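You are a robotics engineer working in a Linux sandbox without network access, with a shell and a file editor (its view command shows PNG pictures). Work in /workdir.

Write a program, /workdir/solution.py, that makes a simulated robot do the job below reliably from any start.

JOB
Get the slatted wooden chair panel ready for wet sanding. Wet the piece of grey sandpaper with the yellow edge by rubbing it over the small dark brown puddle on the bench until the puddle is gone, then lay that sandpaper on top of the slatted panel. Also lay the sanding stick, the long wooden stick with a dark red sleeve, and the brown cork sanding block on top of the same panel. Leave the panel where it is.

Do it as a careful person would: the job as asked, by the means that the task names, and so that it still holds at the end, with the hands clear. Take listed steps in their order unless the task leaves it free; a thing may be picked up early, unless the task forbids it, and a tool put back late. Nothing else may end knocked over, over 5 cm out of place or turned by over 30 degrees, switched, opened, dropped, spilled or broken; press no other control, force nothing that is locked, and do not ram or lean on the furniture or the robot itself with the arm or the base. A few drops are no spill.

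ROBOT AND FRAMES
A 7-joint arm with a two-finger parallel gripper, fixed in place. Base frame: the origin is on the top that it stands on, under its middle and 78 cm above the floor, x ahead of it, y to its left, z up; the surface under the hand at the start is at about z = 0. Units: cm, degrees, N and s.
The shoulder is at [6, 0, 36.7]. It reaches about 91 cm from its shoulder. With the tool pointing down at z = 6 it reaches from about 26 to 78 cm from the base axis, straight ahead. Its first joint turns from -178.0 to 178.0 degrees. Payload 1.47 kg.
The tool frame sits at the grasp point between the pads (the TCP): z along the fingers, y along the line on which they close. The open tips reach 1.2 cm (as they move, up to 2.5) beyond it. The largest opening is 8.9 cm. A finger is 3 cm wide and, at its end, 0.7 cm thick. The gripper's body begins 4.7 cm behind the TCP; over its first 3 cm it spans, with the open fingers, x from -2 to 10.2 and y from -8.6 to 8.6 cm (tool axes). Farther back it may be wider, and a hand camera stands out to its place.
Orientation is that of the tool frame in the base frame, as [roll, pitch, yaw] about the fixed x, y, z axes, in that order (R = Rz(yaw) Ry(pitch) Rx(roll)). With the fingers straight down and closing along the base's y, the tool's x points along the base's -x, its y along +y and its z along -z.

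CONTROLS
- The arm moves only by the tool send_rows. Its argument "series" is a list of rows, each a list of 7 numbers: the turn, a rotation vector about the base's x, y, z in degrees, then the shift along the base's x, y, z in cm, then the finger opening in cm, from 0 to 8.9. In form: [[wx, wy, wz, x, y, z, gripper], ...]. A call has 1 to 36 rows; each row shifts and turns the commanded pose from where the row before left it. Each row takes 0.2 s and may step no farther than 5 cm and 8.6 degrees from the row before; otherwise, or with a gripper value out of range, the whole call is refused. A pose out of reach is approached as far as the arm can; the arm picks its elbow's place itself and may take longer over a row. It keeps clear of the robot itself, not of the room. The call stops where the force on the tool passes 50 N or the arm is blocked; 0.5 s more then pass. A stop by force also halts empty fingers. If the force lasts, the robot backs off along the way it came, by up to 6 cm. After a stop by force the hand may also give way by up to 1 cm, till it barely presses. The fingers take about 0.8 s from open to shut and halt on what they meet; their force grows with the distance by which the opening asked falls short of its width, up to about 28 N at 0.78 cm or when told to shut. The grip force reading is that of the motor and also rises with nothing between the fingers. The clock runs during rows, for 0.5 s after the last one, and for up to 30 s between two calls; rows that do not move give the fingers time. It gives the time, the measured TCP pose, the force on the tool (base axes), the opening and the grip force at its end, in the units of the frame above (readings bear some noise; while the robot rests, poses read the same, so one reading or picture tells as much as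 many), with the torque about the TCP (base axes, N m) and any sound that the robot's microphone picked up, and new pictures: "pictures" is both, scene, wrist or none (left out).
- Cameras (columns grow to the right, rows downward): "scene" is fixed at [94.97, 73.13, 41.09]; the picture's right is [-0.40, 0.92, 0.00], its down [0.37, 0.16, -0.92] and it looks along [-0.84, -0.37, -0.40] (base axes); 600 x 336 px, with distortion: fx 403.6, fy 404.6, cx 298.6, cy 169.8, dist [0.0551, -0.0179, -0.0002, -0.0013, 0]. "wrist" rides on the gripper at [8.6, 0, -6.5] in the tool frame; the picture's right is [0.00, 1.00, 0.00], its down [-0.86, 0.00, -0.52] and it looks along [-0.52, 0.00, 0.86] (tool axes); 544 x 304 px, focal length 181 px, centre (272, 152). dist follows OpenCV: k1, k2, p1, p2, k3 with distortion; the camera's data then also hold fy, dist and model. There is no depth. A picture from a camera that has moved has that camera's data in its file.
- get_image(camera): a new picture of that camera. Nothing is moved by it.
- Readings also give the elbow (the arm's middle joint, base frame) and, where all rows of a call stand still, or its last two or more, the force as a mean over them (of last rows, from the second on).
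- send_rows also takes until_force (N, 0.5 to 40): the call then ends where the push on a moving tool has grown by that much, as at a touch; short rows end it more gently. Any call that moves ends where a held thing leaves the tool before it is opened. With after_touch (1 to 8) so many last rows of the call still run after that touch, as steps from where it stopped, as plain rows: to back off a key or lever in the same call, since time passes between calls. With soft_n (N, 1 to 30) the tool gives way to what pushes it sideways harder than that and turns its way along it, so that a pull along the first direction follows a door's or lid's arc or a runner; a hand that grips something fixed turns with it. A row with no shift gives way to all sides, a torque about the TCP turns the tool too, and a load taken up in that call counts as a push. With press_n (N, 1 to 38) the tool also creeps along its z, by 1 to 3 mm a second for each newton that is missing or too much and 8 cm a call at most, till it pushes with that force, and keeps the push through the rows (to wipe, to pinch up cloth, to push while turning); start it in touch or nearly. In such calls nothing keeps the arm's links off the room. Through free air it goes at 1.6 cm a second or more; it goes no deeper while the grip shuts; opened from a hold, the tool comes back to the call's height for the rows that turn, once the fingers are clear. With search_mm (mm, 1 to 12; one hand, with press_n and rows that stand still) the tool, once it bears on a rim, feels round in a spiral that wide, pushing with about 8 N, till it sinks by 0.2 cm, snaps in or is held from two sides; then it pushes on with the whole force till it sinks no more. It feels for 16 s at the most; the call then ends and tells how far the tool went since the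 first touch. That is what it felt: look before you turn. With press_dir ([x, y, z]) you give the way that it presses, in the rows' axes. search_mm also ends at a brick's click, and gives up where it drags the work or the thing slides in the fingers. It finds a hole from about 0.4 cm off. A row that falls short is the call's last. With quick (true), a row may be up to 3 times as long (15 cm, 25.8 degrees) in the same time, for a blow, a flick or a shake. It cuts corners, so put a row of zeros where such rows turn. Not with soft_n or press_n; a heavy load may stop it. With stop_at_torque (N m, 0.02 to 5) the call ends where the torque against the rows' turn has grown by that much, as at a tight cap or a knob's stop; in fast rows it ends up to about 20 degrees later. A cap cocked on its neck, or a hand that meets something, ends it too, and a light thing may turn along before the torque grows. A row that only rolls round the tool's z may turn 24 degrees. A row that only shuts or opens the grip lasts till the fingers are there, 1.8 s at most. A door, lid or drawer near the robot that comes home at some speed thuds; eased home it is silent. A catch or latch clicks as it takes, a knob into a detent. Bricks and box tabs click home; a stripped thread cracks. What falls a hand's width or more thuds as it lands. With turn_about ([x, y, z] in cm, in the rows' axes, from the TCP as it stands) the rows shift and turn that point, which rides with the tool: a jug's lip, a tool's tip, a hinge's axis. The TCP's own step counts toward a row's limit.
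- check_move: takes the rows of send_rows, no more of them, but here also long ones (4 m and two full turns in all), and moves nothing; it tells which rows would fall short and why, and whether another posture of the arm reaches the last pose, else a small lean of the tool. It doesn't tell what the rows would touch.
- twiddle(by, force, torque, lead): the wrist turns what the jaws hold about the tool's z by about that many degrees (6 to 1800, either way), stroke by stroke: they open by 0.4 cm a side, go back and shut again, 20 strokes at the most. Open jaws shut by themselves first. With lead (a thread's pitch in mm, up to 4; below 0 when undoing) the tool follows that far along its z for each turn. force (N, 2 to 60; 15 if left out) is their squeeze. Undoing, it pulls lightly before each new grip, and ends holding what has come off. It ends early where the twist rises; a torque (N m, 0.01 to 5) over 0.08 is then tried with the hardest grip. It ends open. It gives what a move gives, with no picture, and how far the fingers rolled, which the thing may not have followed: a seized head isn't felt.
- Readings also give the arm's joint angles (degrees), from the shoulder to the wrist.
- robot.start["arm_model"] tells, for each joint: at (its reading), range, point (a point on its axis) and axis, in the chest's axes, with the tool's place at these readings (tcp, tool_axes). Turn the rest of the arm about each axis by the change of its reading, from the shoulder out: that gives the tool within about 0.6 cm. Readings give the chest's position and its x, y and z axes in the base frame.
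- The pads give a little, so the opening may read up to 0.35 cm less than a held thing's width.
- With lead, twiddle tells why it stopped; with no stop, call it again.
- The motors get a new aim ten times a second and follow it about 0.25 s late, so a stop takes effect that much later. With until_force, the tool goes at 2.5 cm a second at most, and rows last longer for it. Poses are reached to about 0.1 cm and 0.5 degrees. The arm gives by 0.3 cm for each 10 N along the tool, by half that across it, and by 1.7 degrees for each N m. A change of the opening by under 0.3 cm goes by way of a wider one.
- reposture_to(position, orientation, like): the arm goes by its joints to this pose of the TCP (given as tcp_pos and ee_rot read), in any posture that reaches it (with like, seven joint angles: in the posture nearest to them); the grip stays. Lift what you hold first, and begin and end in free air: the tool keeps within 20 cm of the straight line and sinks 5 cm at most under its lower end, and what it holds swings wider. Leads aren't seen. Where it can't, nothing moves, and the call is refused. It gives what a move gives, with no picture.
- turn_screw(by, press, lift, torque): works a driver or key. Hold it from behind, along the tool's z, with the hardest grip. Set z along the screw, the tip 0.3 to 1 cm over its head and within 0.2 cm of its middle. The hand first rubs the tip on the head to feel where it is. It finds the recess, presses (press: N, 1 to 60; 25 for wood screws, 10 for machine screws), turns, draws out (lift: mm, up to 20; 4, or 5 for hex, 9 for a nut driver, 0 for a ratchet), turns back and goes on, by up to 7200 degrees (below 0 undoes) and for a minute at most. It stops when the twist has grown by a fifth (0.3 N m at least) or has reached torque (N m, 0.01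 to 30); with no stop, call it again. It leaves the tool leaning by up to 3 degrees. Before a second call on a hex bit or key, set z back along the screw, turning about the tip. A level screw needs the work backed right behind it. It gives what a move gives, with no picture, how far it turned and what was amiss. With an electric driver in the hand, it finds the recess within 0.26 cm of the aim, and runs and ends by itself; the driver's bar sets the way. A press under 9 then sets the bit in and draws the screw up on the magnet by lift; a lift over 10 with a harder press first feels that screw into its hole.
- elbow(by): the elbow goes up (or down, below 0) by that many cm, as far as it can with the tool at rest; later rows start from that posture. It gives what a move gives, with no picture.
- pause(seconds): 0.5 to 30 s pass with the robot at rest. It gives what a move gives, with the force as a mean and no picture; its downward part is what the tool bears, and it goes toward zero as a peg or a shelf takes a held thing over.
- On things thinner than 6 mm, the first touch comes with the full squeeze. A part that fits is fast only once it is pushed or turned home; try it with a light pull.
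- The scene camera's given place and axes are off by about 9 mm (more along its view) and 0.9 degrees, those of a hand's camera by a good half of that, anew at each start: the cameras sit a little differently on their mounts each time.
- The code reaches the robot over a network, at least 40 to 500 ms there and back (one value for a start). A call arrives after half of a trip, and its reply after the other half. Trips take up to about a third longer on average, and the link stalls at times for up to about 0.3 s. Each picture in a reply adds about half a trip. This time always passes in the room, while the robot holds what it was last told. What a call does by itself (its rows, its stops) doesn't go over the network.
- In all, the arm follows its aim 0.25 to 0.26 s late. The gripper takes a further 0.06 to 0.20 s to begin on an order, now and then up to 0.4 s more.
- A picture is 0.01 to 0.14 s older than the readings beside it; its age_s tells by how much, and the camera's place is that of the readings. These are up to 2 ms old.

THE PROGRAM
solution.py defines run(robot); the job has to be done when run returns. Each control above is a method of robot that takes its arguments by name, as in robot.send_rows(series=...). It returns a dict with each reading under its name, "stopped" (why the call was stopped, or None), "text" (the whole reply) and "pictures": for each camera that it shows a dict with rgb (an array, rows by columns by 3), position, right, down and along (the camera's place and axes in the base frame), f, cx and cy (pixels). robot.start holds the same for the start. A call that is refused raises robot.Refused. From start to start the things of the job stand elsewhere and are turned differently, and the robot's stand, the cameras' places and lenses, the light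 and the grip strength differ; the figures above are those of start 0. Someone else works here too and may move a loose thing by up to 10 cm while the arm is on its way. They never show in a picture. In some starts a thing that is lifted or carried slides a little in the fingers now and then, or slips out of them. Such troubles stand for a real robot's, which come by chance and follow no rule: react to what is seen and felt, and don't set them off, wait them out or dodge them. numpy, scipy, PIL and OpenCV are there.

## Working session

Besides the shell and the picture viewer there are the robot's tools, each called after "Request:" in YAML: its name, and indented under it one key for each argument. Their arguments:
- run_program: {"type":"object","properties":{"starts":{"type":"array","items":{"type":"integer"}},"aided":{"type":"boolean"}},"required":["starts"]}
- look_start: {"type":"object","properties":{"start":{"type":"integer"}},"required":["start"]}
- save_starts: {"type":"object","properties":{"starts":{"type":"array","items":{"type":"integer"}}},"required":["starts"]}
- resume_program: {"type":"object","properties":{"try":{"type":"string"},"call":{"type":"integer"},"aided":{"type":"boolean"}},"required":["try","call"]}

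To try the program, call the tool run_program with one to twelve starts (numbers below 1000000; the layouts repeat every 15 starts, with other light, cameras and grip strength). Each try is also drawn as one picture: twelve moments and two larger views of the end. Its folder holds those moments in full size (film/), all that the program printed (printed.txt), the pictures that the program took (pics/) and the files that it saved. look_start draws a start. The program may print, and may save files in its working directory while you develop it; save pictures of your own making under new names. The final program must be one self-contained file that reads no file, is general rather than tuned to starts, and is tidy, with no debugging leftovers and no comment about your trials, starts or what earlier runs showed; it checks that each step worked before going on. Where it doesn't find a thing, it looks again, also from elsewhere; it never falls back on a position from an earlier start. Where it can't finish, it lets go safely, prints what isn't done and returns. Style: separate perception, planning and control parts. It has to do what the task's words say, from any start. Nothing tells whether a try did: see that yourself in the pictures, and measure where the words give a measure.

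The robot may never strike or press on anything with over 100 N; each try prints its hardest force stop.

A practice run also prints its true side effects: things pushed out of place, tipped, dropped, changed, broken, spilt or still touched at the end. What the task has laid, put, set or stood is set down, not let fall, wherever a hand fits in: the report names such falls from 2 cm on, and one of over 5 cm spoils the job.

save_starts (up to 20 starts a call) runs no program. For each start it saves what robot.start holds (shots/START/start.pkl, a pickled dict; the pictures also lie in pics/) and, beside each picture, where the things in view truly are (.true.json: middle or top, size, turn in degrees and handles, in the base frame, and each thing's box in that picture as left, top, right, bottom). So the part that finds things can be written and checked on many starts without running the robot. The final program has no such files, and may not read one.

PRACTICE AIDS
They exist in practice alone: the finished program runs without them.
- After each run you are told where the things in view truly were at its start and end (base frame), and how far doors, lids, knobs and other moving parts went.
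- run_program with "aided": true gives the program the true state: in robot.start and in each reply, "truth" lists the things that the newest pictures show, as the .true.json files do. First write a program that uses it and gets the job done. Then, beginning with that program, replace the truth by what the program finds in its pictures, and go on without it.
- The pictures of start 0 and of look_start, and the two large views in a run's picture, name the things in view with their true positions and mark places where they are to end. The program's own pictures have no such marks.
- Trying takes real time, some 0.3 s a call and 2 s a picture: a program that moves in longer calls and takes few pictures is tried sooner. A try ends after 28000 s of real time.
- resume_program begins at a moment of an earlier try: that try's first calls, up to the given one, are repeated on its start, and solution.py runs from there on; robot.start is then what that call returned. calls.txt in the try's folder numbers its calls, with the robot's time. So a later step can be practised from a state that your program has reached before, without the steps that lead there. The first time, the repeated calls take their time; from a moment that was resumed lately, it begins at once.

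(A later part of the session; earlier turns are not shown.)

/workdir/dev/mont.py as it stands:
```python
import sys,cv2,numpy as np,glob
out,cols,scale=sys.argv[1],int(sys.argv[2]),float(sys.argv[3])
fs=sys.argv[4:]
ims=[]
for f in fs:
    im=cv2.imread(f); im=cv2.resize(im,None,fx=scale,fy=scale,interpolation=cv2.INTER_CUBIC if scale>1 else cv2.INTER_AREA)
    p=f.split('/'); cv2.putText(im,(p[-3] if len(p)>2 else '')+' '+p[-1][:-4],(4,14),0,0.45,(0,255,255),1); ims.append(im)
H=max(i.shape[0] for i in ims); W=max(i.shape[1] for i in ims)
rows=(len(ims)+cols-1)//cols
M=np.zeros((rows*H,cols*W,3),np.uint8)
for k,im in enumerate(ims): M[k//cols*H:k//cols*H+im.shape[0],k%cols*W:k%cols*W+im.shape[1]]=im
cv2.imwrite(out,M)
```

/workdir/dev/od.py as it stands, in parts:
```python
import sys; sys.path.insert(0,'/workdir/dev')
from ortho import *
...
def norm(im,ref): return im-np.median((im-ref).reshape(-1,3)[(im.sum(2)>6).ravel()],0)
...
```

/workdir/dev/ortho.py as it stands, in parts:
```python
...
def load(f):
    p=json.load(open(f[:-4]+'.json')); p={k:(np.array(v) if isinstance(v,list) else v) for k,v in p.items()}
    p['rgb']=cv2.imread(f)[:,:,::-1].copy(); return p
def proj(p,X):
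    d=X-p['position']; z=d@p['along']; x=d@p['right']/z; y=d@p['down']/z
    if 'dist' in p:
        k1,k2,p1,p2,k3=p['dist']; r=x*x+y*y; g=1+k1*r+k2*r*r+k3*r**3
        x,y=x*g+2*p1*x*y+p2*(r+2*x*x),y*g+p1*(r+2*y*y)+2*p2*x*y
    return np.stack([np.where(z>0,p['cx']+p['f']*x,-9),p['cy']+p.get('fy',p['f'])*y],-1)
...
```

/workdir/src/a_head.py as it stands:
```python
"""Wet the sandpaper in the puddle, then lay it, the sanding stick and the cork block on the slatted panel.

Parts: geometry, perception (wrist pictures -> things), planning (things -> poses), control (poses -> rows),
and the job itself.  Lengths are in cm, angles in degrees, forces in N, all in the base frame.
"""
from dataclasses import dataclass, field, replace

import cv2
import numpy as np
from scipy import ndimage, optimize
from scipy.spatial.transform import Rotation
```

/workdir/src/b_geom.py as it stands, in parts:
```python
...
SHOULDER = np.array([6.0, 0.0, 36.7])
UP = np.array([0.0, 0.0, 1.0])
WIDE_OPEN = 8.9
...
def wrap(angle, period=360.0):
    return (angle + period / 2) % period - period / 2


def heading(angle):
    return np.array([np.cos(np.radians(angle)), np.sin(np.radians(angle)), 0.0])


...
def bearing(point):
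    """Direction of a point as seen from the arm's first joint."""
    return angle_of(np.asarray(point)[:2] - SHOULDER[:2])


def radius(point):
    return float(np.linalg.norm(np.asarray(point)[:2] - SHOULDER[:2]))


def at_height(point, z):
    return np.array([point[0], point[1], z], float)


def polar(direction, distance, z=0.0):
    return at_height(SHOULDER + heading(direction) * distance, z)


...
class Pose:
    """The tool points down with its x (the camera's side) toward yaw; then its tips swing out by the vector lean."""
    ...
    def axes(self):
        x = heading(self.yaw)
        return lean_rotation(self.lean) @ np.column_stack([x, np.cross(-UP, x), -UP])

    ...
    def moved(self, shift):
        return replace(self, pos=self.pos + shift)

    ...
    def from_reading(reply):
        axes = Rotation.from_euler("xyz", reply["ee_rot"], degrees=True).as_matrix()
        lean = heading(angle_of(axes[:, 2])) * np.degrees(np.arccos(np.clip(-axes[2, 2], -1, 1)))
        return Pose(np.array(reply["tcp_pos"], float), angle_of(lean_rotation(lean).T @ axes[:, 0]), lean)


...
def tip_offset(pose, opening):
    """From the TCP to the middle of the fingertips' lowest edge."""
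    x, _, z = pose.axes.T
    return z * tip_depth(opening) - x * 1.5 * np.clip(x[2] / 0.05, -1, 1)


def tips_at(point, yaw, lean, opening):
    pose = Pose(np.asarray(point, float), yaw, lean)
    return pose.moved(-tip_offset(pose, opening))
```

Request:
run_program:
  starts: [1,2,3,4,5,6,7,8,9,13,14,15]
  aided: true

```text
start 1: the program ran to its end; ended at 16 s after 8 calls; force stops 0; side effects: none; picture: runs/014_start1/film.png
truly, at the start (base frame, cm): grey sandpaper middle [49.0, 63.6, 0.2], its own corners [[51.4, 70.0, 0.4], [44.2, 67.3, 0.2], [46.9, 57.9, 1.1], [54.2, 59.6, 0.0]], 100% lying open; slatted chair panel middle [10.0, 45.8, 1.4], turned 92.0 degrees; sanding stick middle [36.2, 50.7, 1.4], turned -80.0 degrees; sanding block middle [39.0, 19.6, 1.5], turned -146.0 degrees
truly, at the end (base frame, cm): grey sandpaper middle [49.0, 63.6, 0.2], its own corners [[51.4, 70.0, 0.4], [44.2, 67.3, 0.2], [46.9, 57.9, 1.1], [54.2, 59.6, 0.0]], 100% lying open; slatted chair panel middle [10.0, 45.8, 1.4], turned 92.0 degrees; sanding stick middle [36.2, 50.7, 1.4], turned -80.0 degrees; sanding block middle [39.0, 19.6, 1.5], turned -146.0 degrees; crumpled sandpaper scrap middle [66.6, 40.9, 0.4], its own corners [[67.4, 42.3, 0.1], [65.0, 41.5, 0.0], [65.7, 39.3, 0.0], [68.0, 40.5, 0.1]], 100% lying open; crumpled paper scrap middle [69.4, 45.5, 0.6], its own corners [[69.1, 48.9, 0.3], [65.9, 46.7, 0.4], [69.8, 42.0, 0.0], [73.3, 44.9, 0.1]], 100% lying open
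centre [41. 17. -0.] 26 [77.4, -11.8, 6.0, 145.0, 1.7, 46.8, -97.9]
2.6 [2.7, -33.5, 16.7, 149.5, 17.7, 32.6, -13.0] None
off 0.5570644008363073 None [26.8, -34.9, 27.6, 148.2, 28.0, 34.6, -19.8]
off 0.3558089374931444 None [52.7, -39.0, 34.5, 147.4, 37.4, 39.2, -27.2]
off 0.3234122973201037 None [34.5, 32.8, 13.2, 114.6, -45.9, 4.0, 36.8]
every row is in reach

start 2: the program ran to its end; ended at 16 s after 8 calls; force stops 0; side effects: none; picture: runs/014_start2/film.png
truly, at the start (base frame, cm): grey sandpaper middle [54.0, 63.6, 0.2], its own corners [[56.4, 70.0, 0.4], [49.2, 67.3, 0.2], [51.9, 57.9, 1.1], [59.2, 59.6, 0.0]], 100% lying open; slatted chair panel middle [15.0, 45.8, 1.4], turned 92.0 degrees; sanding stick middle [37.9, 56.2, 1.4], turned 87.0 degrees; sanding block middle [41.8, 24.1, 1.5], turned 117.0 degrees
truly, at the end (base frame, cm): grey sandpaper middle [54.0, 63.6, 0.2], its own corners [[56.4, 70.0, 0.4], [49.2, 67.3, 0.2], [51.9, 57.9, 1.1], [59.2, 59.6, 0.0]], 100% lying open; slatted chair panel middle [15.0, 45.8, 1.4], turned 92.0 degrees; sanding stick middle [37.9, 56.2, 1.4], turned 87.0 degrees; sanding block middle [41.8, 24.1, 1.5], turned 117.0 degrees; crumpled sandpaper scrap middle [71.6, 40.9, 0.4], its own corners [[72.4, 42.3, 0.1], [70.0, 41.5, 0.0], [70.7, 39.3, 0.0], [73.0, 40.5, 0.1]], 100% lying open; crumpled paper scrap middle [74.4, 45.5, 0.6], its own corners [[74.1, 48.9, 0.3], [70.9, 46.7, 0.4], [74.8, 42.0, 0.0], [78.3, 44.9, 0.1]], 100% lying open
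centre [64. 15.  0.] 14 [42.3, -7.6, 6.7, 127.8, 1.0, 59.7, -131.5]
3.0 [2.3, -33.4, 17.1, 149.3, 18.4, 32.9, -13.6] None
off 0.3847076812334273 None [52.4, -39.4, 35.4, 148.2, 38.3, 38.6, -27.8]
every row is in reach

start 3: the program ran to its end; ended at 19 s after 8 calls; force stops 0; side effects: none; picture: runs/014_start3/film.png
truly, at the start (base frame, cm): grey sandpaper middle [54.0, 63.6, 0.2], its own corners [[56.4, 70.0, 0.4], [49.2, 67.3, 0.2], [51.9, 57.9, 1.1], [59.2, 59.6, 0.0]], 100% lying open; slatted chair panel middle [15.0, 45.8, 1.4], turned 92.0 degrees; sanding stick middle [40.5, 48.0, 1.4], turned 93.0 degrees; sanding block middle [42.4, 16.9, 1.5], turned -100.0 degrees
truly, at the end (base frame, cm): grey sandpaper middle [54.0, 63.6, 0.2], its own corners [[56.4, 70.0, 0.4], [49.2, 67.3, 0.2], [51.9, 57.9, 1.1], [59.2, 59.6, 0.0]], 100% lying open; slatted chair panel middle [15.0, 45.8, 1.4], turned 92.0 degrees; sanding stick middle [40.5, 48.0, 1.4], turned 93.0 degrees; sanding block middle [42.4, 16.9, 1.5], turned -100.0 degrees; crumpled sandpaper scrap middle [71.6, 40.9, 0.4], its own corners [[72.4, 42.3, 0.1], [70.0, 41.5, 0.0], [70.7, 39.3, 0.0], [73.0, 40.5, 0.1]], 100% lying open
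centre [47.  8.  0.] 11 [-72.8, 33.7, 95.3, 129.3, -39.3, 60.9, -134.6]
3.2 [2.2, -33.7, 17.2, 149.5, 18.2, 32.8, -13.2] None
every row is in reach

start 4: the program ran to its end; ended at 20 s after 8 calls; force stops 0; side effects: none; picture: runs/014_start4/film.png
truly, at the start (base frame, cm): grey sandpaper middle [59.0, 63.6, 0.2], its own corners [[61.4, 70.0, 0.4], [54.2, 67.3, 0.2], [56.9, 57.9, 1.1], [64.2, 59.6, 0.0]], 100% lying open; slatted chair panel middle [20.0, 45.8, 1.4], turned 92.0 degrees; sanding stick middle [46.2, 50.7, 1.4], turned -80.0 degrees; sanding block middle [49.0, 23.3, 1.5], turned -46.0 degrees
truly, at the end (base frame, cm): grey sandpaper middle [59.0, 63.6, 0.2], its own corners [[61.4, 70.0, 0.4], [54.2, 67.3, 0.2], [56.9, 57.9, 1.1], [64.2, 59.6, 0.0]], 100% lying open; slatted chair panel middle [20.0, 45.8, 1.4], turned 92.0 degrees; sanding stick middle [46.2, 50.7, 1.4], turned -80.0 degrees; sanding block middle [49.0, 23.3, 1.5], turned -46.0 degrees; crumpled sandpaper scrap middle [76.6, 40.9, 0.4], its own corners [[77.4, 42.3, 0.1], [75.0, 41.5, 0.0], [75.7, 39.3, 0.0], [78.0, 40.5, 0.1]], 100% lying open; crumpled paper scrap middle [79.4, 45.5, 0.6], its own corners [[79.1, 48.9, 0.3], [75.9, 46.7, 0.4], [79.8, 42.0, 0.0], [83.3, 44.9, 0.1]], 100% lying open
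centre [28. 30.  0.] 53 [69.7, -10.8, 6.5, 136.4, 1.5, 54.3, -104.8]
2.6 [2.6, -33.5, 16.8, 149.3, 17.9, 32.8, -12.8] None
every row is in reach

start 5: the program ran to its end; ended at 18 s after 8 calls; force stops 0; side effects: none; picture: runs/014_start5/film.png
truly, at the start (base frame, cm): grey sandpaper middle [59.0, 63.6, 0.2], its own corners [[61.4, 70.0, 0.4], [54.2, 67.3, 0.2], [56.9, 57.9, 1.1], [64.2, 59.6, 0.0]], 100% lying open; slatted chair panel middle [20.0, 45.8, 1.4], turned 92.0 degrees; sanding stick middle [48.5, 53.3, 1.4], turned 101.0 degrees; sanding block middle [52.9, 24.0, 1.5], turned 154.0 degrees
truly, at the end (base frame, cm): grey sandpaper middle [59.0, 63.6, 0.2], its own corners [[61.4, 70.0, 0.4], [54.2, 67.3, 0.2], [56.9, 57.9, 1.1], [64.2, 59.6, 0.0]], 100% lying open; slatted chair panel middle [20.0, 45.8, 1.4], turned 92.0 degrees; sanding stick middle [48.5, 53.3, 1.4], turned 101.0 degrees; sanding block middle [52.9, 24.0, 1.5], turned 154.0 degrees; crumpled sandpaper scrap middle [76.6, 40.9, 0.4], its own corners [[77.4, 42.3, 0.1], [75.0, 41.5, 0.0], [75.7, 39.3, 0.0], [78.0, 40.5, 0.1]], 100% lying open; crumpled paper scrap middle [79.4, 45.5, 0.6], its own corners [[79.1, 48.9, 0.3], [75.9, 46.7, 0.4], [79.8, 42.0, 0.0], [83.3, 44.9, 0.1]], 100% lying open
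centre [23. 32.  0.] 62 [32.6, 3.9, 7.6, 117.2, -0.6, 58.9, -139.5]
3.2 [1.5, -33.5, 17.7, 149.2, 19.1, 33.2, -14.1] None
every row is in reach

start 6: the program ran to its end; ended at 17 s after 8 calls; force stops 0; side effects: none; picture: runs/014_start6/film.png
truly, at the start (base frame, cm): grey sandpaper middle [54.0, 63.6, 0.2], its own corners [[56.4, 70.0, 0.4], [49.2, 67.3, 0.2], [51.9, 57.9, 1.1], [59.2, 59.6, 0.0]], 100% lying open; slatted chair panel middle [15.0, 45.8, 1.4], turned 92.0 degrees; sanding stick middle [41.0, 48.1, 1.4], turned 100.0 degrees; sanding block middle [40.3, 21.0, 1.5], turned -122.0 degrees
truly, at the end (base frame, cm): grey sandpaper middle [54.0, 63.6, 0.2], its own corners [[56.4, 70.0, 0.4], [49.2, 67.3, 0.2], [51.9, 57.9, 1.1], [59.2, 59.6, 0.0]], 100% lying open; slatted chair panel middle [15.0, 45.8, 1.4], turned 92.0 degrees; sanding stick middle [41.0, 48.1, 1.4], turned 100.0 degrees; sanding block middle [40.3, 21.0, 1.5], turned -122.0 degrees; crumpled sandpaper scrap middle [71.6, 40.9, 0.4], its own corners [[72.4, 42.3, 0.1], [70.0, 41.5, 0.0], [70.7, 39.3, 0.0], [73.0, 40.5, 0.1]], 100% lying open; crumpled paper scrap middle [74.4, 45.5, 0.6], its own corners [[74.1, 48.9, 0.3], [70.9, 46.7, 0.4], [74.8, 42.0, 0.0], [78.3, 44.9, 0.1]], 100% lying open
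centre [52. 26. -0.] 29 [68.8, -22.8, -49.2, 152.0, -24.2, 46.0, -140.7]
3.3 [2.4, -33.4, 17.0, 149.4, 17.9, 32.6, -13.2] None
off 0.32549327264367434 None [28.2, -35.5, 25.9, 148.7, 27.6, 35.0, -19.9]
every row is in reach

start 7: the program ran to its end; ended at 17 s after 8 calls; force stops 0; side effects: none; picture: runs/014_start7/film.png
truly, at the start (base frame, cm): grey sandpaper middle [49.0, 63.6, 0.2], its own corners [[51.4, 70.0, 0.4], [44.2, 67.3, 0.2], [46.9, 57.9, 1.1], [54.2, 59.6, 0.0]], 100% lying open; slatted chair panel middle [10.0, 45.8, 1.4], turned 92.0 degrees; sanding stick middle [33.6, 50.9, 1.4], turned -85.0 degrees; sanding block middle [42.7, 24.6, 1.5], turned 69.0 degrees
truly, at the end (base frame, cm): grey sandpaper middle [49.0, 63.6, 0.2], its own corners [[51.4, 70.0, 0.4], [44.2, 67.3, 0.2], [46.9, 57.9, 1.1], [54.2, 59.6, 0.0]], 100% lying open; slatted chair panel middle [10.0, 45.8, 1.4], turned 92.0 degrees; sanding stick middle [33.6, 50.9, 1.4], turned -85.0 degrees; sanding block middle [42.7, 24.6, 1.5], turned 69.0 degrees; crumpled sandpaper scrap middle [66.6, 40.9, 0.4], its own corners [[67.4, 42.3, 0.1], [65.0, 41.5, 0.0], [65.7, 39.3, 0.0], [68.0, 40.5, 0.1]], 100% lying open; crumpled paper scrap middle [69.4, 45.5, 0.6], its own corners [[69.1, 48.9, 0.3], [65.9, 46.7, 0.4], [69.8, 42.0, 0.0], [73.3, 44.9, 0.1]], 100% lying open
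centre [14. 64. -0.] 83 [91.0, -16.8, 6.1, 143.0, 2.2, 53.7, -84.4]
2.6 [2.3, -33.4, 17.0, 149.1, 17.9, 33.2, -13.2] None
off 0.37732854166654434 None [28.2, -35.4, 25.8, 148.5, 27.7, 34.7, -20.1]
off 0.3209361307176276 None [52.8, -38.9, 35.0, 148.1, 38.4, 37.9, -28.0]
off 0.4448595283907037 None [-4.8, 17.0, 38.1, 133.9, -18.5, 33.5, -21.5]
every row is in reach

start 8: the program ran to its end; ended at 20 s after 8 calls; force stops 0; side effects: none; picture: runs/014_start8/film.png
truly, at the start (base frame, cm): grey sandpaper middle [62.0, 28.0, 0.2], its own corners [[68.2, 30.9, 0.4], [61.2, 34.1, 0.2], [56.4, 25.5, 1.1], [62.8, 21.5, 0.0]], 100% lying open; slatted chair panel middle [21.7, 43.0, 1.4], turned 47.0 degrees; sanding stick middle [48.5, 28.5, 1.4], turned 51.0 degrees; sanding block middle [24.5, 8.0, 1.5], turned -94.0 degrees; crumpled sandpaper scrap middle [58.3, -0.4, 0.4], its own corners [[59.9, 0.0, 0.1], [57.7, 1.1, 0.0], [56.6, -0.9, 0.0], [59.1, -1.8, 0.1]], 100% lying open; crumpled paper scrap middle [63.6, 0.9, 0.6], its own corners [[65.8, 3.4, 0.3], [61.9, 4.2, 0.4], [61.4, -2.0, 0.0], [66.0, -2.4, 0.1]], 100% lying open
truly, at the end (base frame, cm): grey sandpaper middle [62.0, 28.0, 0.2], its own corners [[68.2, 30.9, 0.4], [61.2, 34.1, 0.2], [56.4, 25.5, 1.1], [62.8, 21.5, 0.0]], 100% lying open; slatted chair panel middle [21.7, 43.0, 1.4], turned 47.0 degrees; sanding stick middle [48.5, 28.5, 1.4], turned 51.0 degrees; sanding block middle [24.5, 8.0, 1.5], turned -94.0 degrees; crumpled sandpaper scrap middle [58.3, -0.4, 0.4], its own corners [[59.9, 0.0, 0.1], [57.7, 1.1, 0.0], [56.6, -0.9, 0.0], [59.1, -1.8, 0.1]], 100% lying open; crumpled paper scrap middle [63.6, 0.9, 0.6], its own corners [[65.8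, 3.4, 0.3], [61.9, 4.2, 0.4], [61.4, -2.0, 0.0], [66.0, -2.4, 0.1]], 100% lying open
centre [ 3. -4.  0.] -120 [-92.2, 39.6, 97.4, 129.4, -44.4, 64.8, -149.9]
3.8 [2.2, -33.7, 17.2, 149.6, 18.5, 32.6, -13.6] None
every row is in reach

start 9: the program ran to its end; ended at 17 s after 8 calls; force stops 0; side effects: none; picture: runs/014_start9/film.png
truly, at the start (base frame, cm): grey sandpaper middle [54.0, 63.6, 0.2], its own corners [[56.4, 70.0, 0.4], [49.2, 67.3, 0.2], [51.9, 57.9, 1.1], [59.2, 59.6, 0.0]], 100% lying open; slatted chair panel middle [15.0, 45.8, 1.4], turned 92.0 degrees; sanding stick middle [41.2, 50.7, 1.4], turned -80.0 degrees; sanding block middle [38.8, 19.3, 1.5], turned 96.0 degrees
truly, at the end (base frame, cm): grey sandpaper middle [54.0, 63.6, 0.2], its own corners [[56.4, 70.0, 0.4], [49.2, 67.3, 0.2], [51.9, 57.9, 1.1], [59.2, 59.6, 0.0]], 100% lying open; slatted chair panel middle [15.0, 45.8, 1.4], turned 92.0 degrees; sanding stick middle [41.2, 50.7, 1.4], turned -80.0 degrees; sanding block middle [38.8, 19.3, 1.5], turned 96.0 degrees; crumpled sandpaper scrap middle [71.6, 40.9, 0.4], its own corners [[72.4, 42.3, 0.1], [70.0, 41.5, 0.0], [70.7, 39.3, 0.0], [73.0, 40.5, 0.1]], 100% lying open
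centre [31. 27.  0.] 47 [72.6, -8.5, 5.8, 137.7, 1.1, 50.7, -102.4]
2.6 [2.7, -33.4, 16.7, 149.2, 17.6, 33.0, -12.8] None
off 0.31214414851395683 None [33.2, 36.4, 12.5, 109.3, -42.8, 5.0, 33.7]
every row is in reach

start 13: the program ran to its end; ended at 18 s after 8 calls; force stops 0; side effects: none; picture: runs/014_start13/film.png
truly, at the start (base frame, cm): grey sandpaper middle [54.0, 63.6, 0.2], its own corners [[56.4, 70.0, 0.4], [49.2, 67.3, 0.2], [51.9, 57.9, 1.1], [59.2, 59.6, 0.0]], 100% lying open; slatted chair panel middle [15.0, 45.8, 1.4], turned 92.0 degrees; sanding stick middle [36.2, 32.8, 1.4], turned -90.0 degrees; sanding block middle [47.7, 20.9, 1.5], turned 37.0 degrees
truly, at the end (base frame, cm): grey sandpaper middle [54.0, 63.6, 0.2], its own corners [[56.4, 70.0, 0.4], [49.2, 67.3, 0.2], [51.9, 57.9, 1.1], [59.2, 59.6, 0.0]], 100% lying open; slatted chair panel middle [15.0, 45.8, 1.4], turned 92.0 degrees; sanding stick middle [36.2, 32.8, 1.4], turned -90.0 degrees; sanding block middle [47.7, 20.9, 1.5], turned 37.0 degrees; crumpled sandpaper scrap middle [71.6, 40.9, 0.4], its own corners [[72.4, 42.3, 0.1], [70.0, 41.5, 0.0], [70.7, 39.3, 0.0], [73.0, 40.5, 0.1]], 100% lying open; crumpled paper scrap middle [74.4, 45.5, 0.6], its own corners [[74.1, 48.9, 0.3], [70.9, 46.7, 0.4], [74.8, 42.0, 0.0], [78.3, 44.9, 0.1]], 100% lying open
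centre [27. 28.  0.] 53 [70.1, 13.7, 4.8, 119.3, -1.6, 47.0, -104.2]
2.6 [2.6, -33.4, 16.8, 149.4, 17.8, 32.8, -13.3] None
every row is in reach

start 14: the program ran to its end; ended at 18 s after 8 calls; force stops 0; side effects: none; picture: runs/014_start14/film.png
truly, at the start (base frame, cm): grey sandpaper middle [54.0, 63.6, 0.2], its own corners [[56.4, 70.0, 0.4], [49.2, 67.3, 0.2], [51.9, 57.9, 1.1], [59.2, 59.6, 0.0]], 100% lying open; slatted chair panel middle [15.0, 45.8, 1.4], turned 92.0 degrees; sanding stick middle [44.7, 54.5, 1.4], turned -87.0 degrees; sanding block middle [43.6, 25.6, 1.5], turned -156.0 degrees
truly, at the end (base frame, cm): grey sandpaper middle [54.0, 63.6, 0.2], its own corners [[56.4, 70.0, 0.4], [49.2, 67.3, 0.2], [51.9, 57.9, 1.1], [59.2, 59.6, 0.0]], 100% lying open; slatted chair panel middle [15.0, 45.8, 1.4], turned 92.0 degrees; sanding stick middle [44.7, 54.5, 1.4], turned -87.0 degrees; sanding block middle [43.6, 25.6, 1.5], turned -156.0 degrees; crumpled sandpaper scrap middle [71.6, 40.9, 0.4], its own corners [[72.4, 42.3, 0.1], [70.0, 41.5, 0.0], [70.7, 39.3, 0.0], [73.0, 40.5, 0.1]], 100% lying open; crumpled paper scrap middle [74.4, 45.5, 0.6], its own corners [[74.1, 48.9, 0.3], [70.9, 46.7, 0.4], [74.8, 42.0, 0.0], [78.3, 44.9, 0.1]], 100% lying open
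centre [33. 14.  0.] 27 [79.5, -23.9, -55.8, 131.5, -21.8, 64.2, -143.9]
3.3 [2.4, -33.3, 17.0, 149.2, 18.0, 33.0, -13.4] None
every row is in reach

start 15: the program ran to its end; ended at 17 s after 8 calls; force stops 0; side effects: none; picture: runs/014_start15/film.png
truly, at the start (base frame, cm): grey sandpaper middle [49.0, 63.6, 0.2], its own corners [[51.4, 70.0, 0.4], [44.2, 67.3, 0.2], [46.9, 57.9, 1.1], [54.2, 59.6, 0.0]], 100% lying open; slatted chair panel middle [10.0, 45.8, 1.4], turned 92.0 degrees; sanding stick middle [35.3, 51.8, 1.4], turned -82.0 degrees; sanding block middle [39.9, 16.6, 1.5], turned -8.0 degrees; glossy amber crest board middle [-33.8, 59.6, 4.1], turned 109.0 degrees
truly, at the end (base frame, cm): grey sandpaper middle [49.0, 63.6, 0.2], its own corners [[51.4, 70.0, 0.4], [44.2, 67.3, 0.2], [46.9, 57.9, 1.1], [54.2, 59.6, 0.0]], 100% lying open; slatted chair panel middle [10.0, 45.8, 1.4], turned 92.0 degrees; sanding stick middle [35.3, 51.8, 1.4], turned -82.0 degrees; sanding block middle [39.9, 16.6, 1.5], turned -8.0 degrees
centre [11. 36.  0.] 82 [90.6, 4.2, 5.5, 115.3, -0.5, 60.5, -83.7]
2.7 [2.3, -33.5, 17.0, 149.3, 18.1, 33.0, -13.3] None
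off 0.3021913647092627 None [27.9, -35.4, 26.0, 148.3, 27.5, 35.2, -19.9]
every row is in reach
```

```bash
cd /workdir; ls runs/014_start8/pics/*wrist.png; python3 dev/mont.py tmp/a.png 3 1 runs/014_start{8,9,15}/pics/00[2-7]_wrist.png
```

```text
runs/014_start8/pics/000_wrist.png
runs/014_start8/pics/002_wrist.png
runs/014_start8/pics/003_wrist.png
runs/014_start8/pics/005_wrist.png
runs/014_start8/pics/006_wrist.png
runs/014_start8/pics/008_wrist.png
runs/014_start8/pics/009_wrist.png
```

View /workdir/tmp/a.png

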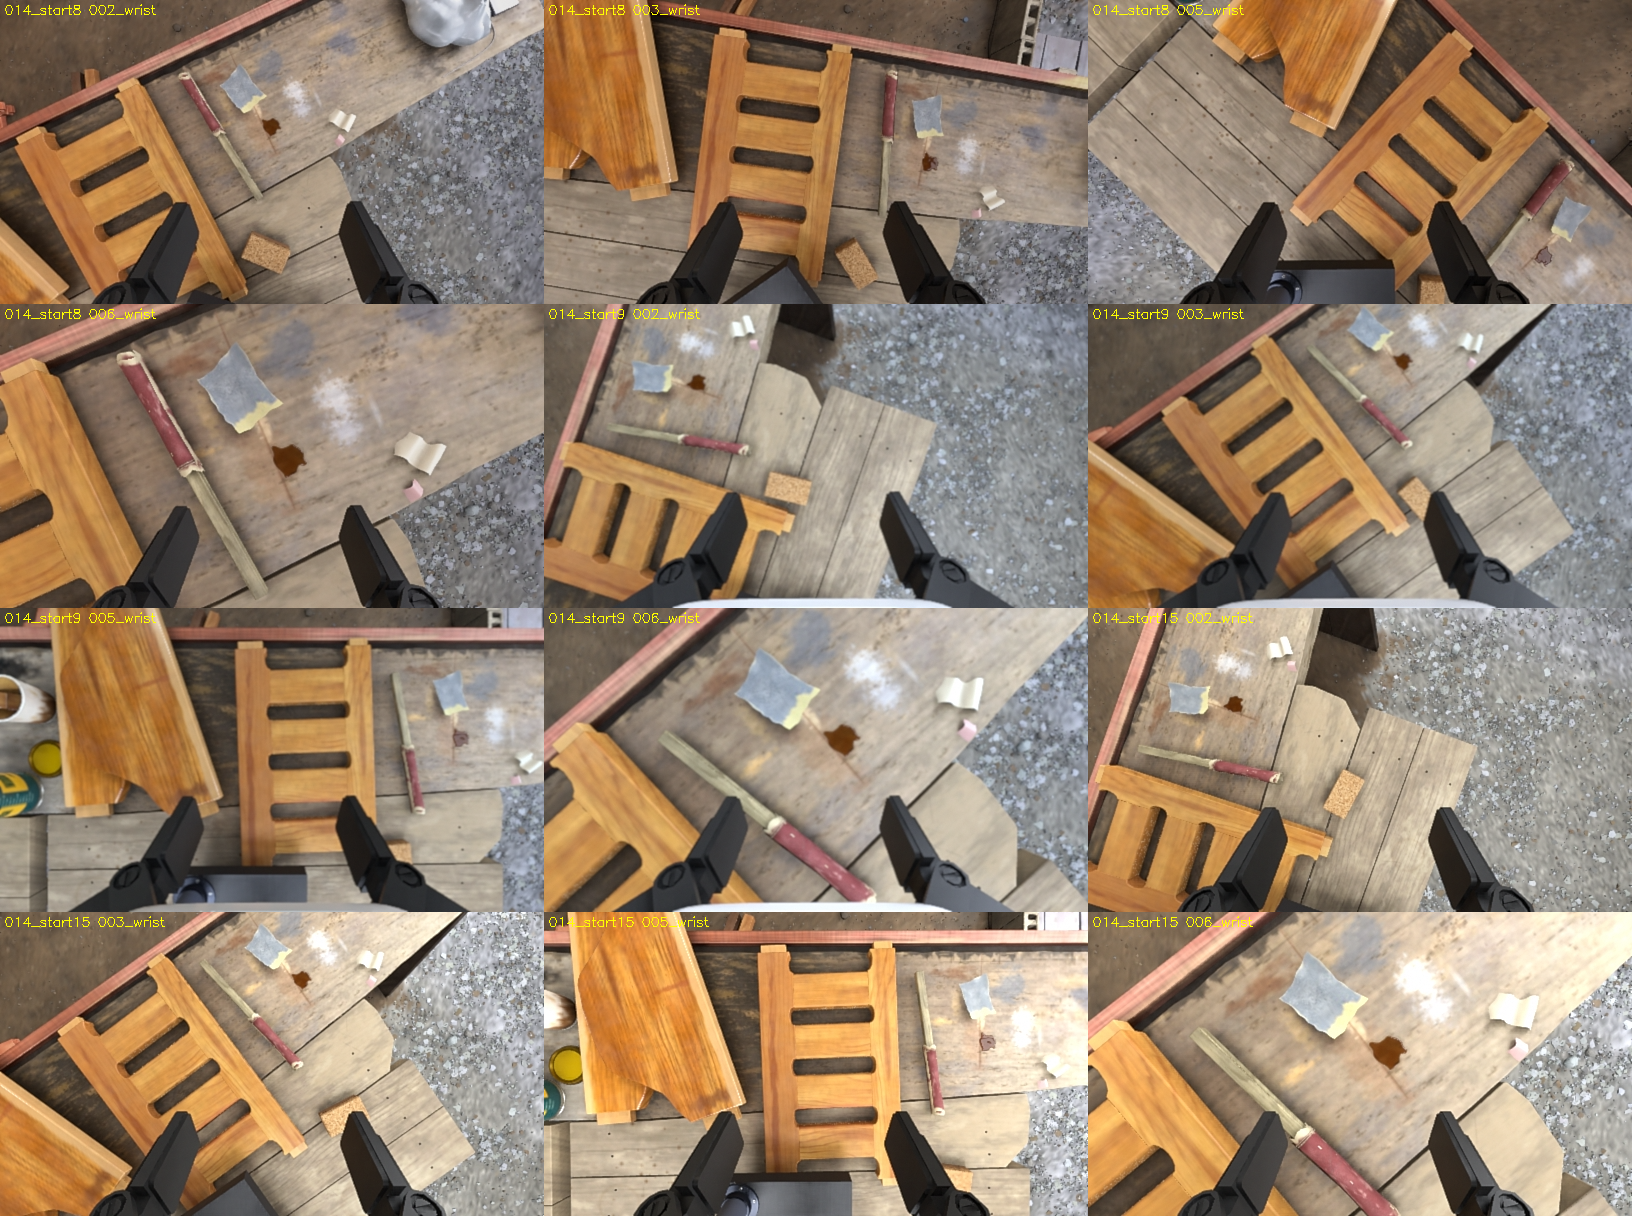

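```bash
cd /workdir; cat > dev/data.py <<'EOF'
import pickle,glob,re,sys,numpy as np
def sets(pat='/workdir/runs/014_*'):
    for d in sorted(glob.glob(pat),key=lambda d:int(re.findall(r'start(\d+)',d)[0])):
        shots,T,st=pickle.load(open(d+'/shots.pkl','rb'))
        yield int(re.findall(r'start(\d+)',d)[0]),shots,T,st
EOF
cat > tmp/col.py <<'EOF'
import sys; sys.path.insert(0,'/workdir/dev')
from data import *; from ortho import *
def hd(a): return np.array([np.cos(np.radians(a)),np.sin(np.radians(a)),0])
def samp(p,X):
    uv=proj(p,np.array(X)); im=cv2.GaussianBlur(p['rgb'].astype(np.float32),(0,0),1.2)
    c=cv2.remap(im,uv[None,:,0].astype(np.float32),uv[None,:,1].astype(np.float32),1)[0]+4
    c=np.median(c,0); return '%3d %+.2f %+.2f'%(c[1],np.log(c[0]/c[1]),np.log(c[1]/c[2]))
print('   bench          paper          yellow         stain          puddle         sleeve/wood (2)               block          planks          panel')
for n,shots,T,st in sets():
    P=T['slatted chair panel']; u=hd(P['yaw']); v=hd(P['yaw']-90); sp=np.array(T['grey sandpaper']['centre']); oc=np.array(T['grey sandpaper']['own_corners'])
    R=np.array([hd(P['yaw']-92),hd(P['yaw']-2),[0,0,1]]).T
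    L=lambda x,y,z=0: sp*[1,1,0]+R@[x,y,z]
    s=T['sanding stick']; b=T['sanding block']
    pp=shots[3][1]; o=[samp(pp,[L(x,y) for x in(-7,-5,8) for y in(-16,-8,-5)]),samp(pp,[L(x,y,.3) for x in(-1,1) for y in(-1,1)]),samp(pp,[L(x+1.5,-4+x*.23,.4) for x in(-2,0,2)]),samp(pp,[L(8,4)]),samp(pp,[L(2.8,-11.6)])]
    for sg in(-1,1): o.append(samp(shots[4][1],[s['centre']+hd(s['yaw'])*sg*d+[0,0,.8] for d in(5,7,9)]))
    o.append(samp(shots[5][1],[b['centre']+hd(b['yaw'])*d+[0,0,1.5] for d in(-3,-2,0,2,3)]))
    o.append(samp(shots[5][1],[b['centre']+hd(d)*9-[0,0,1.5] for d in range(0,360,20)]))
    o.append(samp(shots[2][1],[P['centre']+u*d+v*13+[0,0,1.3] for d in(-3,0,5,10,15)]))
    print('%2d'%n,'|'.join(o))
# panel picture
n,shots,T,st=[s for s in sets() if s[0]==8][0]
P=T['slatted chair panel']; u=hd(P['yaw']); v=hd(P['yaw']-90)
g=np.mgrid[-22:22:0.08,-35:35:0.08]; X=np.array(P['centre'])*[1,1,0]+[0,0,2.7]+g[0][...,None]*v+g[1][...,None]*u
ims=[]
for k in (1,2):
    uv=proj(shots[k][1],X).astype(np.float32); im=cv2.remap(shots[k][1]['rgb'],uv[...,0],uv[...,1],2)[:,:,::-1].copy()
    for a in range(-30,35,5): cv2.line(im,(int((a+35)/.08),0),(int((a+35)/.08),549),(255,0,0),1); cv2.putText(im,str(a),(int((a+35)/.08),12),0,.4,(255,255,255))
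    for a in range(-20,25,5): cv2.line(im,(0,int((a+22)/.08)),(874,int((a+22)/.08)),(255,0,0),1); cv2.putText(im,str(a),(0,int((a+22)/.08)),0,.4,(255,255,255))
    ims.append(im)
cv2.imwrite('/workdir/tmp/a.png',np.hstack(ims))
EOF
python3 tmp/col.py
```

```text
   bench          paper          yellow         stain          puddle         sleeve/wood (2)               block          planks          panel
 1 170 +0.06 +0.07|172 -0.08 -0.10|226 +0.00 +0.16|152 -0.01 -0.05| 59 +0.53 +0.96|194 +0.03 +0.14|109 +0.47 -0.07|188 +0.16 +0.25|172 +0.06 +0.09|156 +0.30 +0.43
 2 172 +0.11 +0.15|174 -0.03 -0.02|232 +0.03 +0.24|158 +0.02 +0.04| 56 +0.64 +1.29|192 +0.06 +0.20|122 +0.47 +0.02|195 +0.20 +0.33|174 +0.10 +0.16|171 +0.28 +0.49
 3 158 +0.08 +0.10|161 -0.04 -0.06|208 +0.04 +0.18|141 +0.02 -0.01| 51 +0.58 +1.10|198 +0.05 +0.15| 86 +0.52 -0.03|193 +0.21 +0.28|174 +0.08 +0.10|170 +0.28 +0.48
 4 164 +0.10 +0.12|169 -0.03 -0.04|223 +0.02 +0.22|150 +0.02 +0.00| 54 +0.62 +1.14|177 +0.06 +0.20| 97 +0.49 -0.03|179 +0.18 +0.29|148 +0.11 +0.14|168 +0.23 +0.45
 5 121 +0.14 +0.17|130 +0.00 +0.01|173 +0.07 +0.29|117 +0.06 +0.06| 39 +0.71 +1.46|140 +0.10 +0.23| 78 +0.56 +0.05|132 +0.26 +0.38|123 +0.14 +0.21|110 +0.36 +0.51
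 6 166 +0.11 +0.12|175 -0.03 -0.04|231 +0.04 +0.24|158 +0.03 +0.01| 55 +0.62 +1.14|184 +0.07 +0.18| 88 +0.49 -0.01|181 +0.22 +0.32|160 +0.19 +0.24|181 +0.30 +0.47
 7 208 +0.12 +0.15|214 -0.01 -0.02|258 +0.00 +0.12|193 +0.05 +0.04| 72 +0.63 +1.12|220 +0.09 +0.22|119 +0.52 +0.01|227 +0.12 +0.31|204 +0.12 +0.16|188 +0.30 +0.50
 8 136 +0.11 +0.09|150 -0.02 -0.05|197 +0.06 +0.23|129 +0.04 +0.00| 47 +0.61 +1.16|137 +0.07 +0.17| 83 +0.52 -0.03|146 +0.23 +0.31|122 +0.15 +0.13|130 +0.33 +0.46
 9 168 +0.07 +0.06|175 -0.08 -0.09|236 -0.00 +0.19|156 -0.02 -0.04| 55 +0.59 +1.15|179 +0.02 +0.14| 96 +0.47 -0.08|189 +0.18 +0.28|182 +0.06 +0.13|152 +0.28 +0.46
13 144 +0.10 +0.14|149 -0.04 -0.02|199 +0.03 +0.26|132 +0.02 +0.03| 48 +0.58 +1.16|140 +0.07 +0.22| 85 +0.48 -0.00|146 +0.22 +0.33|139 +0.10 +0.18|137 +0.30 +0.49
14 172 +0.10 +0.10|185 -0.03 -0.06|247 +0.03 +0.22|165 +0.03 -0.01| 60 +0.62 +1.16|190 +0.07 +0.18|101 +0.52 -0.03|177 +0.23 +0.33|164 +0.10 +0.13|162 +0.33 +0.47
15 187 +0.08 +0.14|197 -0.04 -0.03|257 +0.00 +0.24|181 +0.02 +0.02| 65 +0.58 +1.07|207 +0.06 +0.20|112 +0.50 +0.00|209 +0.18 +0.32|195 +0.09 +0.15|196 +0.26 +0.51
```

View /workdir/tmp/a.png

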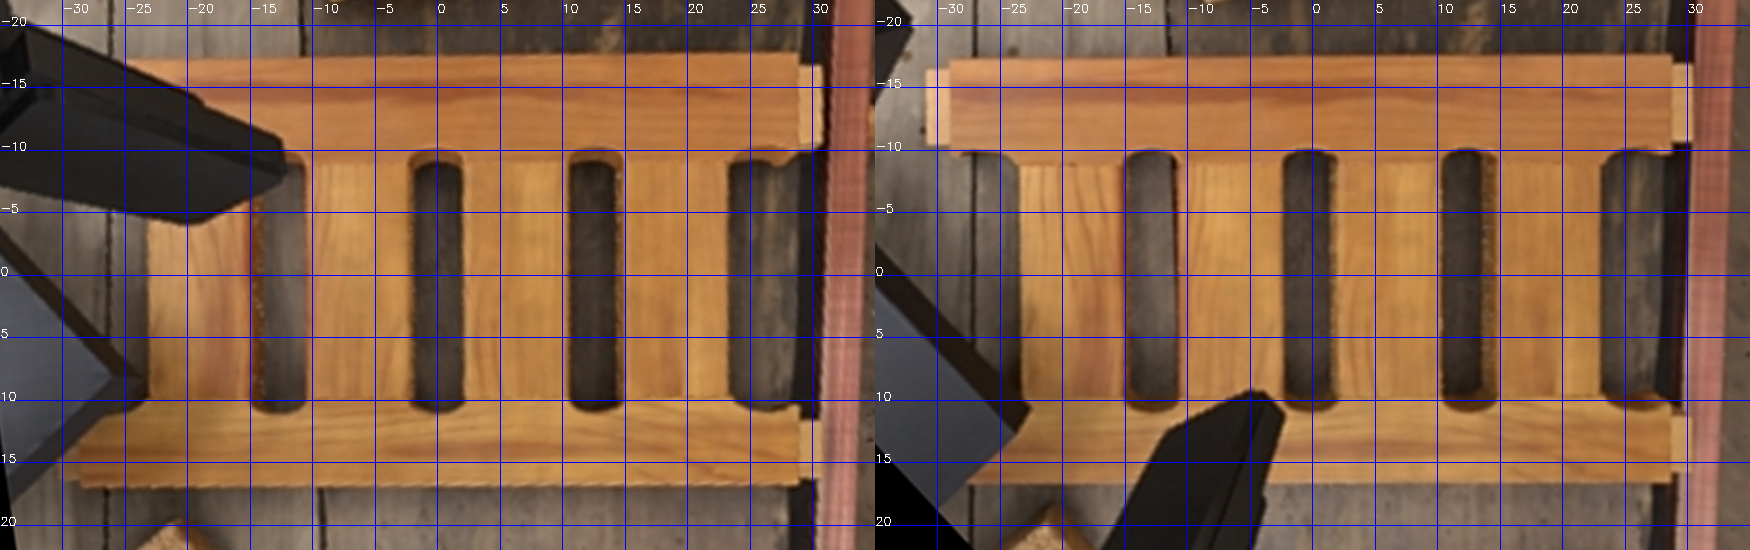

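```bash
cd /workdir; cat > src/e_control.py <<'EOF'
# ----------------------------------------------------------------------------------------------------- control

ROW_SHIFT, ROW_TURN, ROWS_PER_CALL = 4.8, 8.2, 36


def blend(a, b, t, around):
    """The pose at share t of the way, on a line or round the first joint; the last joint never passes its stop."""
    pos = a.pos + t * (b.pos - a.pos)
    if around:
        pos = polar(bearing(a.pos) + t * wrap(bearing(b.pos) - bearing(a.pos)),
                    radius(a.pos) + t * (radius(b.pos) - radius(a.pos)), pos[2])
    return Pose(pos, bearing(pos) + a.twist + t * (b.twist - a.twist), a.lean + t * (b.lean - a.lean))


def steps_between(a, b, step, around=False):
    """Turns and shifts, one pair a row, that lead from pose a to pose b."""
    count = max(1, int(np.ceil(np.linalg.norm(b.pos - a.pos) / step)))
    while True:
        poses = [blend(a, b, k / count, around) for k in range(count + 1)]
        turns = [Rotation.from_matrix(q.axes @ p.axes.T).as_rotvec(degrees=True) for p, q in zip(poses, poses[1:])]
        shifts = np.diff([p.pos for p in poses], axis=0)
        if (np.linalg.norm(turns, axis=1).max() <= ROW_TURN * min(1.0, 0.3 + step / ROW_SHIFT)
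                and np.linalg.norm(shifts, axis=1).max() <= ROW_SHIFT):
            return np.hstack([turns, shifts]).tolist()
        count += 1


class Arm:
    """Keeps the commanded pose and turns goals into rows.  Moves return False if something stopped them."""

    def __init__(self, robot):
        self.robot = robot
        self.reply = robot.start
        self.aim = Pose.from_reading(self.reply)
        self.opening = WIDE_OPEN

    @property
    def width(self):
        return self.reply["width"]

    @property
    def tips(self):
        return self.aim.pos + tip_offset(self.aim, self.width)

    def _send(self, rows, goal, **options):
        for first in range(0, len(rows), ROWS_PER_CALL):
            self.reply = self.robot.send_rows(series=rows[first:first + ROWS_PER_CALL], **options)
            if self.reply["stopped"]:
                break
        reached = Pose.from_reading(self.reply)
        on_course = not self.reply["stopped"] and np.linalg.norm(reached.pos - goal.pos) < 1.0
        self.aim = goal if on_course and "press_n" not in options else reached
        return on_course

    def follow(self, goals, step=4.0, around=False, settle=0, **options):
        steps = [s for a, b in zip([self.aim] + goals, goals) for s in steps_between(a, b, step, around)]
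        return self._send([s + [self.opening] for s in steps + [[0.0] * 6] * settle], goals[-1], **options)

    def move(self, goal, **options):
        return self.follow([goal], **options)

    def grip(self, openings, **options):
        """Passes through these openings, one a row, with the tool at rest."""
        self.opening = float(openings[-1])
        return self._send([[0.0] * 6 + [float(o)] for o in openings], self.aim, **options)

    def touch_down(self, depth, force, step=0.3):
        """Sinks by up to depth; tells whether the tool met something."""
        self.move(self.aim.moved(-UP * depth), step=step, until_force=force)
        return bool(self.reply["stopped"])

    def pause(self, seconds):
        self.reply = self.robot.pause(seconds=seconds)

    def reposture(self, goal):
        """Goes to a pose with the arm in its upright plane and the last joint near the middle of its range."""
        self.reply = self.robot.reposture_to(
            position=goal.pos.tolist(), orientation=Rotation.from_matrix(goal.axes).as_euler("xyz", True).tolist(),
            like=[bearing(goal.pos), -30, 0, 145, 0, 25, 0])
        self.aim = Pose.from_reading(self.reply)

    def can_reach(self, goal):
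        rows = [s + [self.opening] for s in steps_between(self.aim, goal, ROW_SHIFT)]
        merged = len(rows) // ROWS_PER_CALL + 1
        rows = [np.sum(rows[k:k + merged], axis=0)[:6].tolist() + [self.opening] for k in range(0, len(rows), merged)]
        return "would fall short" not in self.robot.check_move(series=rows)


EOF
cat > dev/e14.py <<'EOF'
def lean_to_reach(point, opening, margin=1.0):
    out=heading(bearing(point))
    for tilt in range(0,46):
        pose=tips_at(point,bearing(point),out*tilt,opening); x,_,z=pose.axes.T
        if np.linalg.norm(pose.pos-24.7*z-7.6*x-SHOULDER)<64.9-margin: break
    return out*tilt
def run(robot):
    a=Arm(robot)
    def T(): return [t for t in a.reply['truth'] if t['name']=='grey sandpaper'][0]
    sp=np.array(T()['centre']); b=bearing(sp)
    a.reposture(Pose(polar(b,50,30),b,heading(b)*20))
    k=int(abs(robot.start['tcp_pos'][0])*100)
    W,F=PLAN[round(robot.start['tcp_pos'][0],2)]
    pt=at_height(sp-heading(b)*1.5,0); lean=lean_to_reach(pt+UP*1.5,W); 
    a.opening=W
    a.move(tips_at(pt+UP*1.8,b,lean,W),settle=1)
    a.touch_down(3,3); print('W',W,'F',F,'lean',np.linalg.norm(lean).round(),'tips',a.tips.round(2),pt.round(1),a.reply['joint angles'])
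    a.grip([W]*2,press_n=F,press_dir=[0,0,-1],pictures='wrist'); print(a.reply['contact_force'])
    a.grip(list(np.arange(W-1,0,-1.))+[0,0,0],press_n=F,press_dir=[0,0,-1],pictures='wrist'); print(a.reply['contact_force'],a.width,a.reply['grip_force'])
    a.move(a.aim.moved(UP*3-heading(b)*2),pictures='wrist'); t=T(); print('width',a.width,t['centre'],t['lies_open'],t['top_z'])
EOF
python3 - <<'EOF'
import pickle
plan={4:(4.5,6),5:(4.5,12),19:(5.5,8),2:(4.5,6),3:(3.6,10),8:(4.5,8)}
P={round(pickle.load(open(f'/workdir/shots/{s}/start.pkl','rb'))['tcp_pos'][0],2):v for s,v in plan.items()}
open('/workdir/tmp/plan.py','w').write('PLAN=%r\n'%P)
EOF
cat src/a_head.py src/b_geom.py src/e_control.py tmp/plan.py dev/e14.py > solution.py
```

```text
(no output)
```

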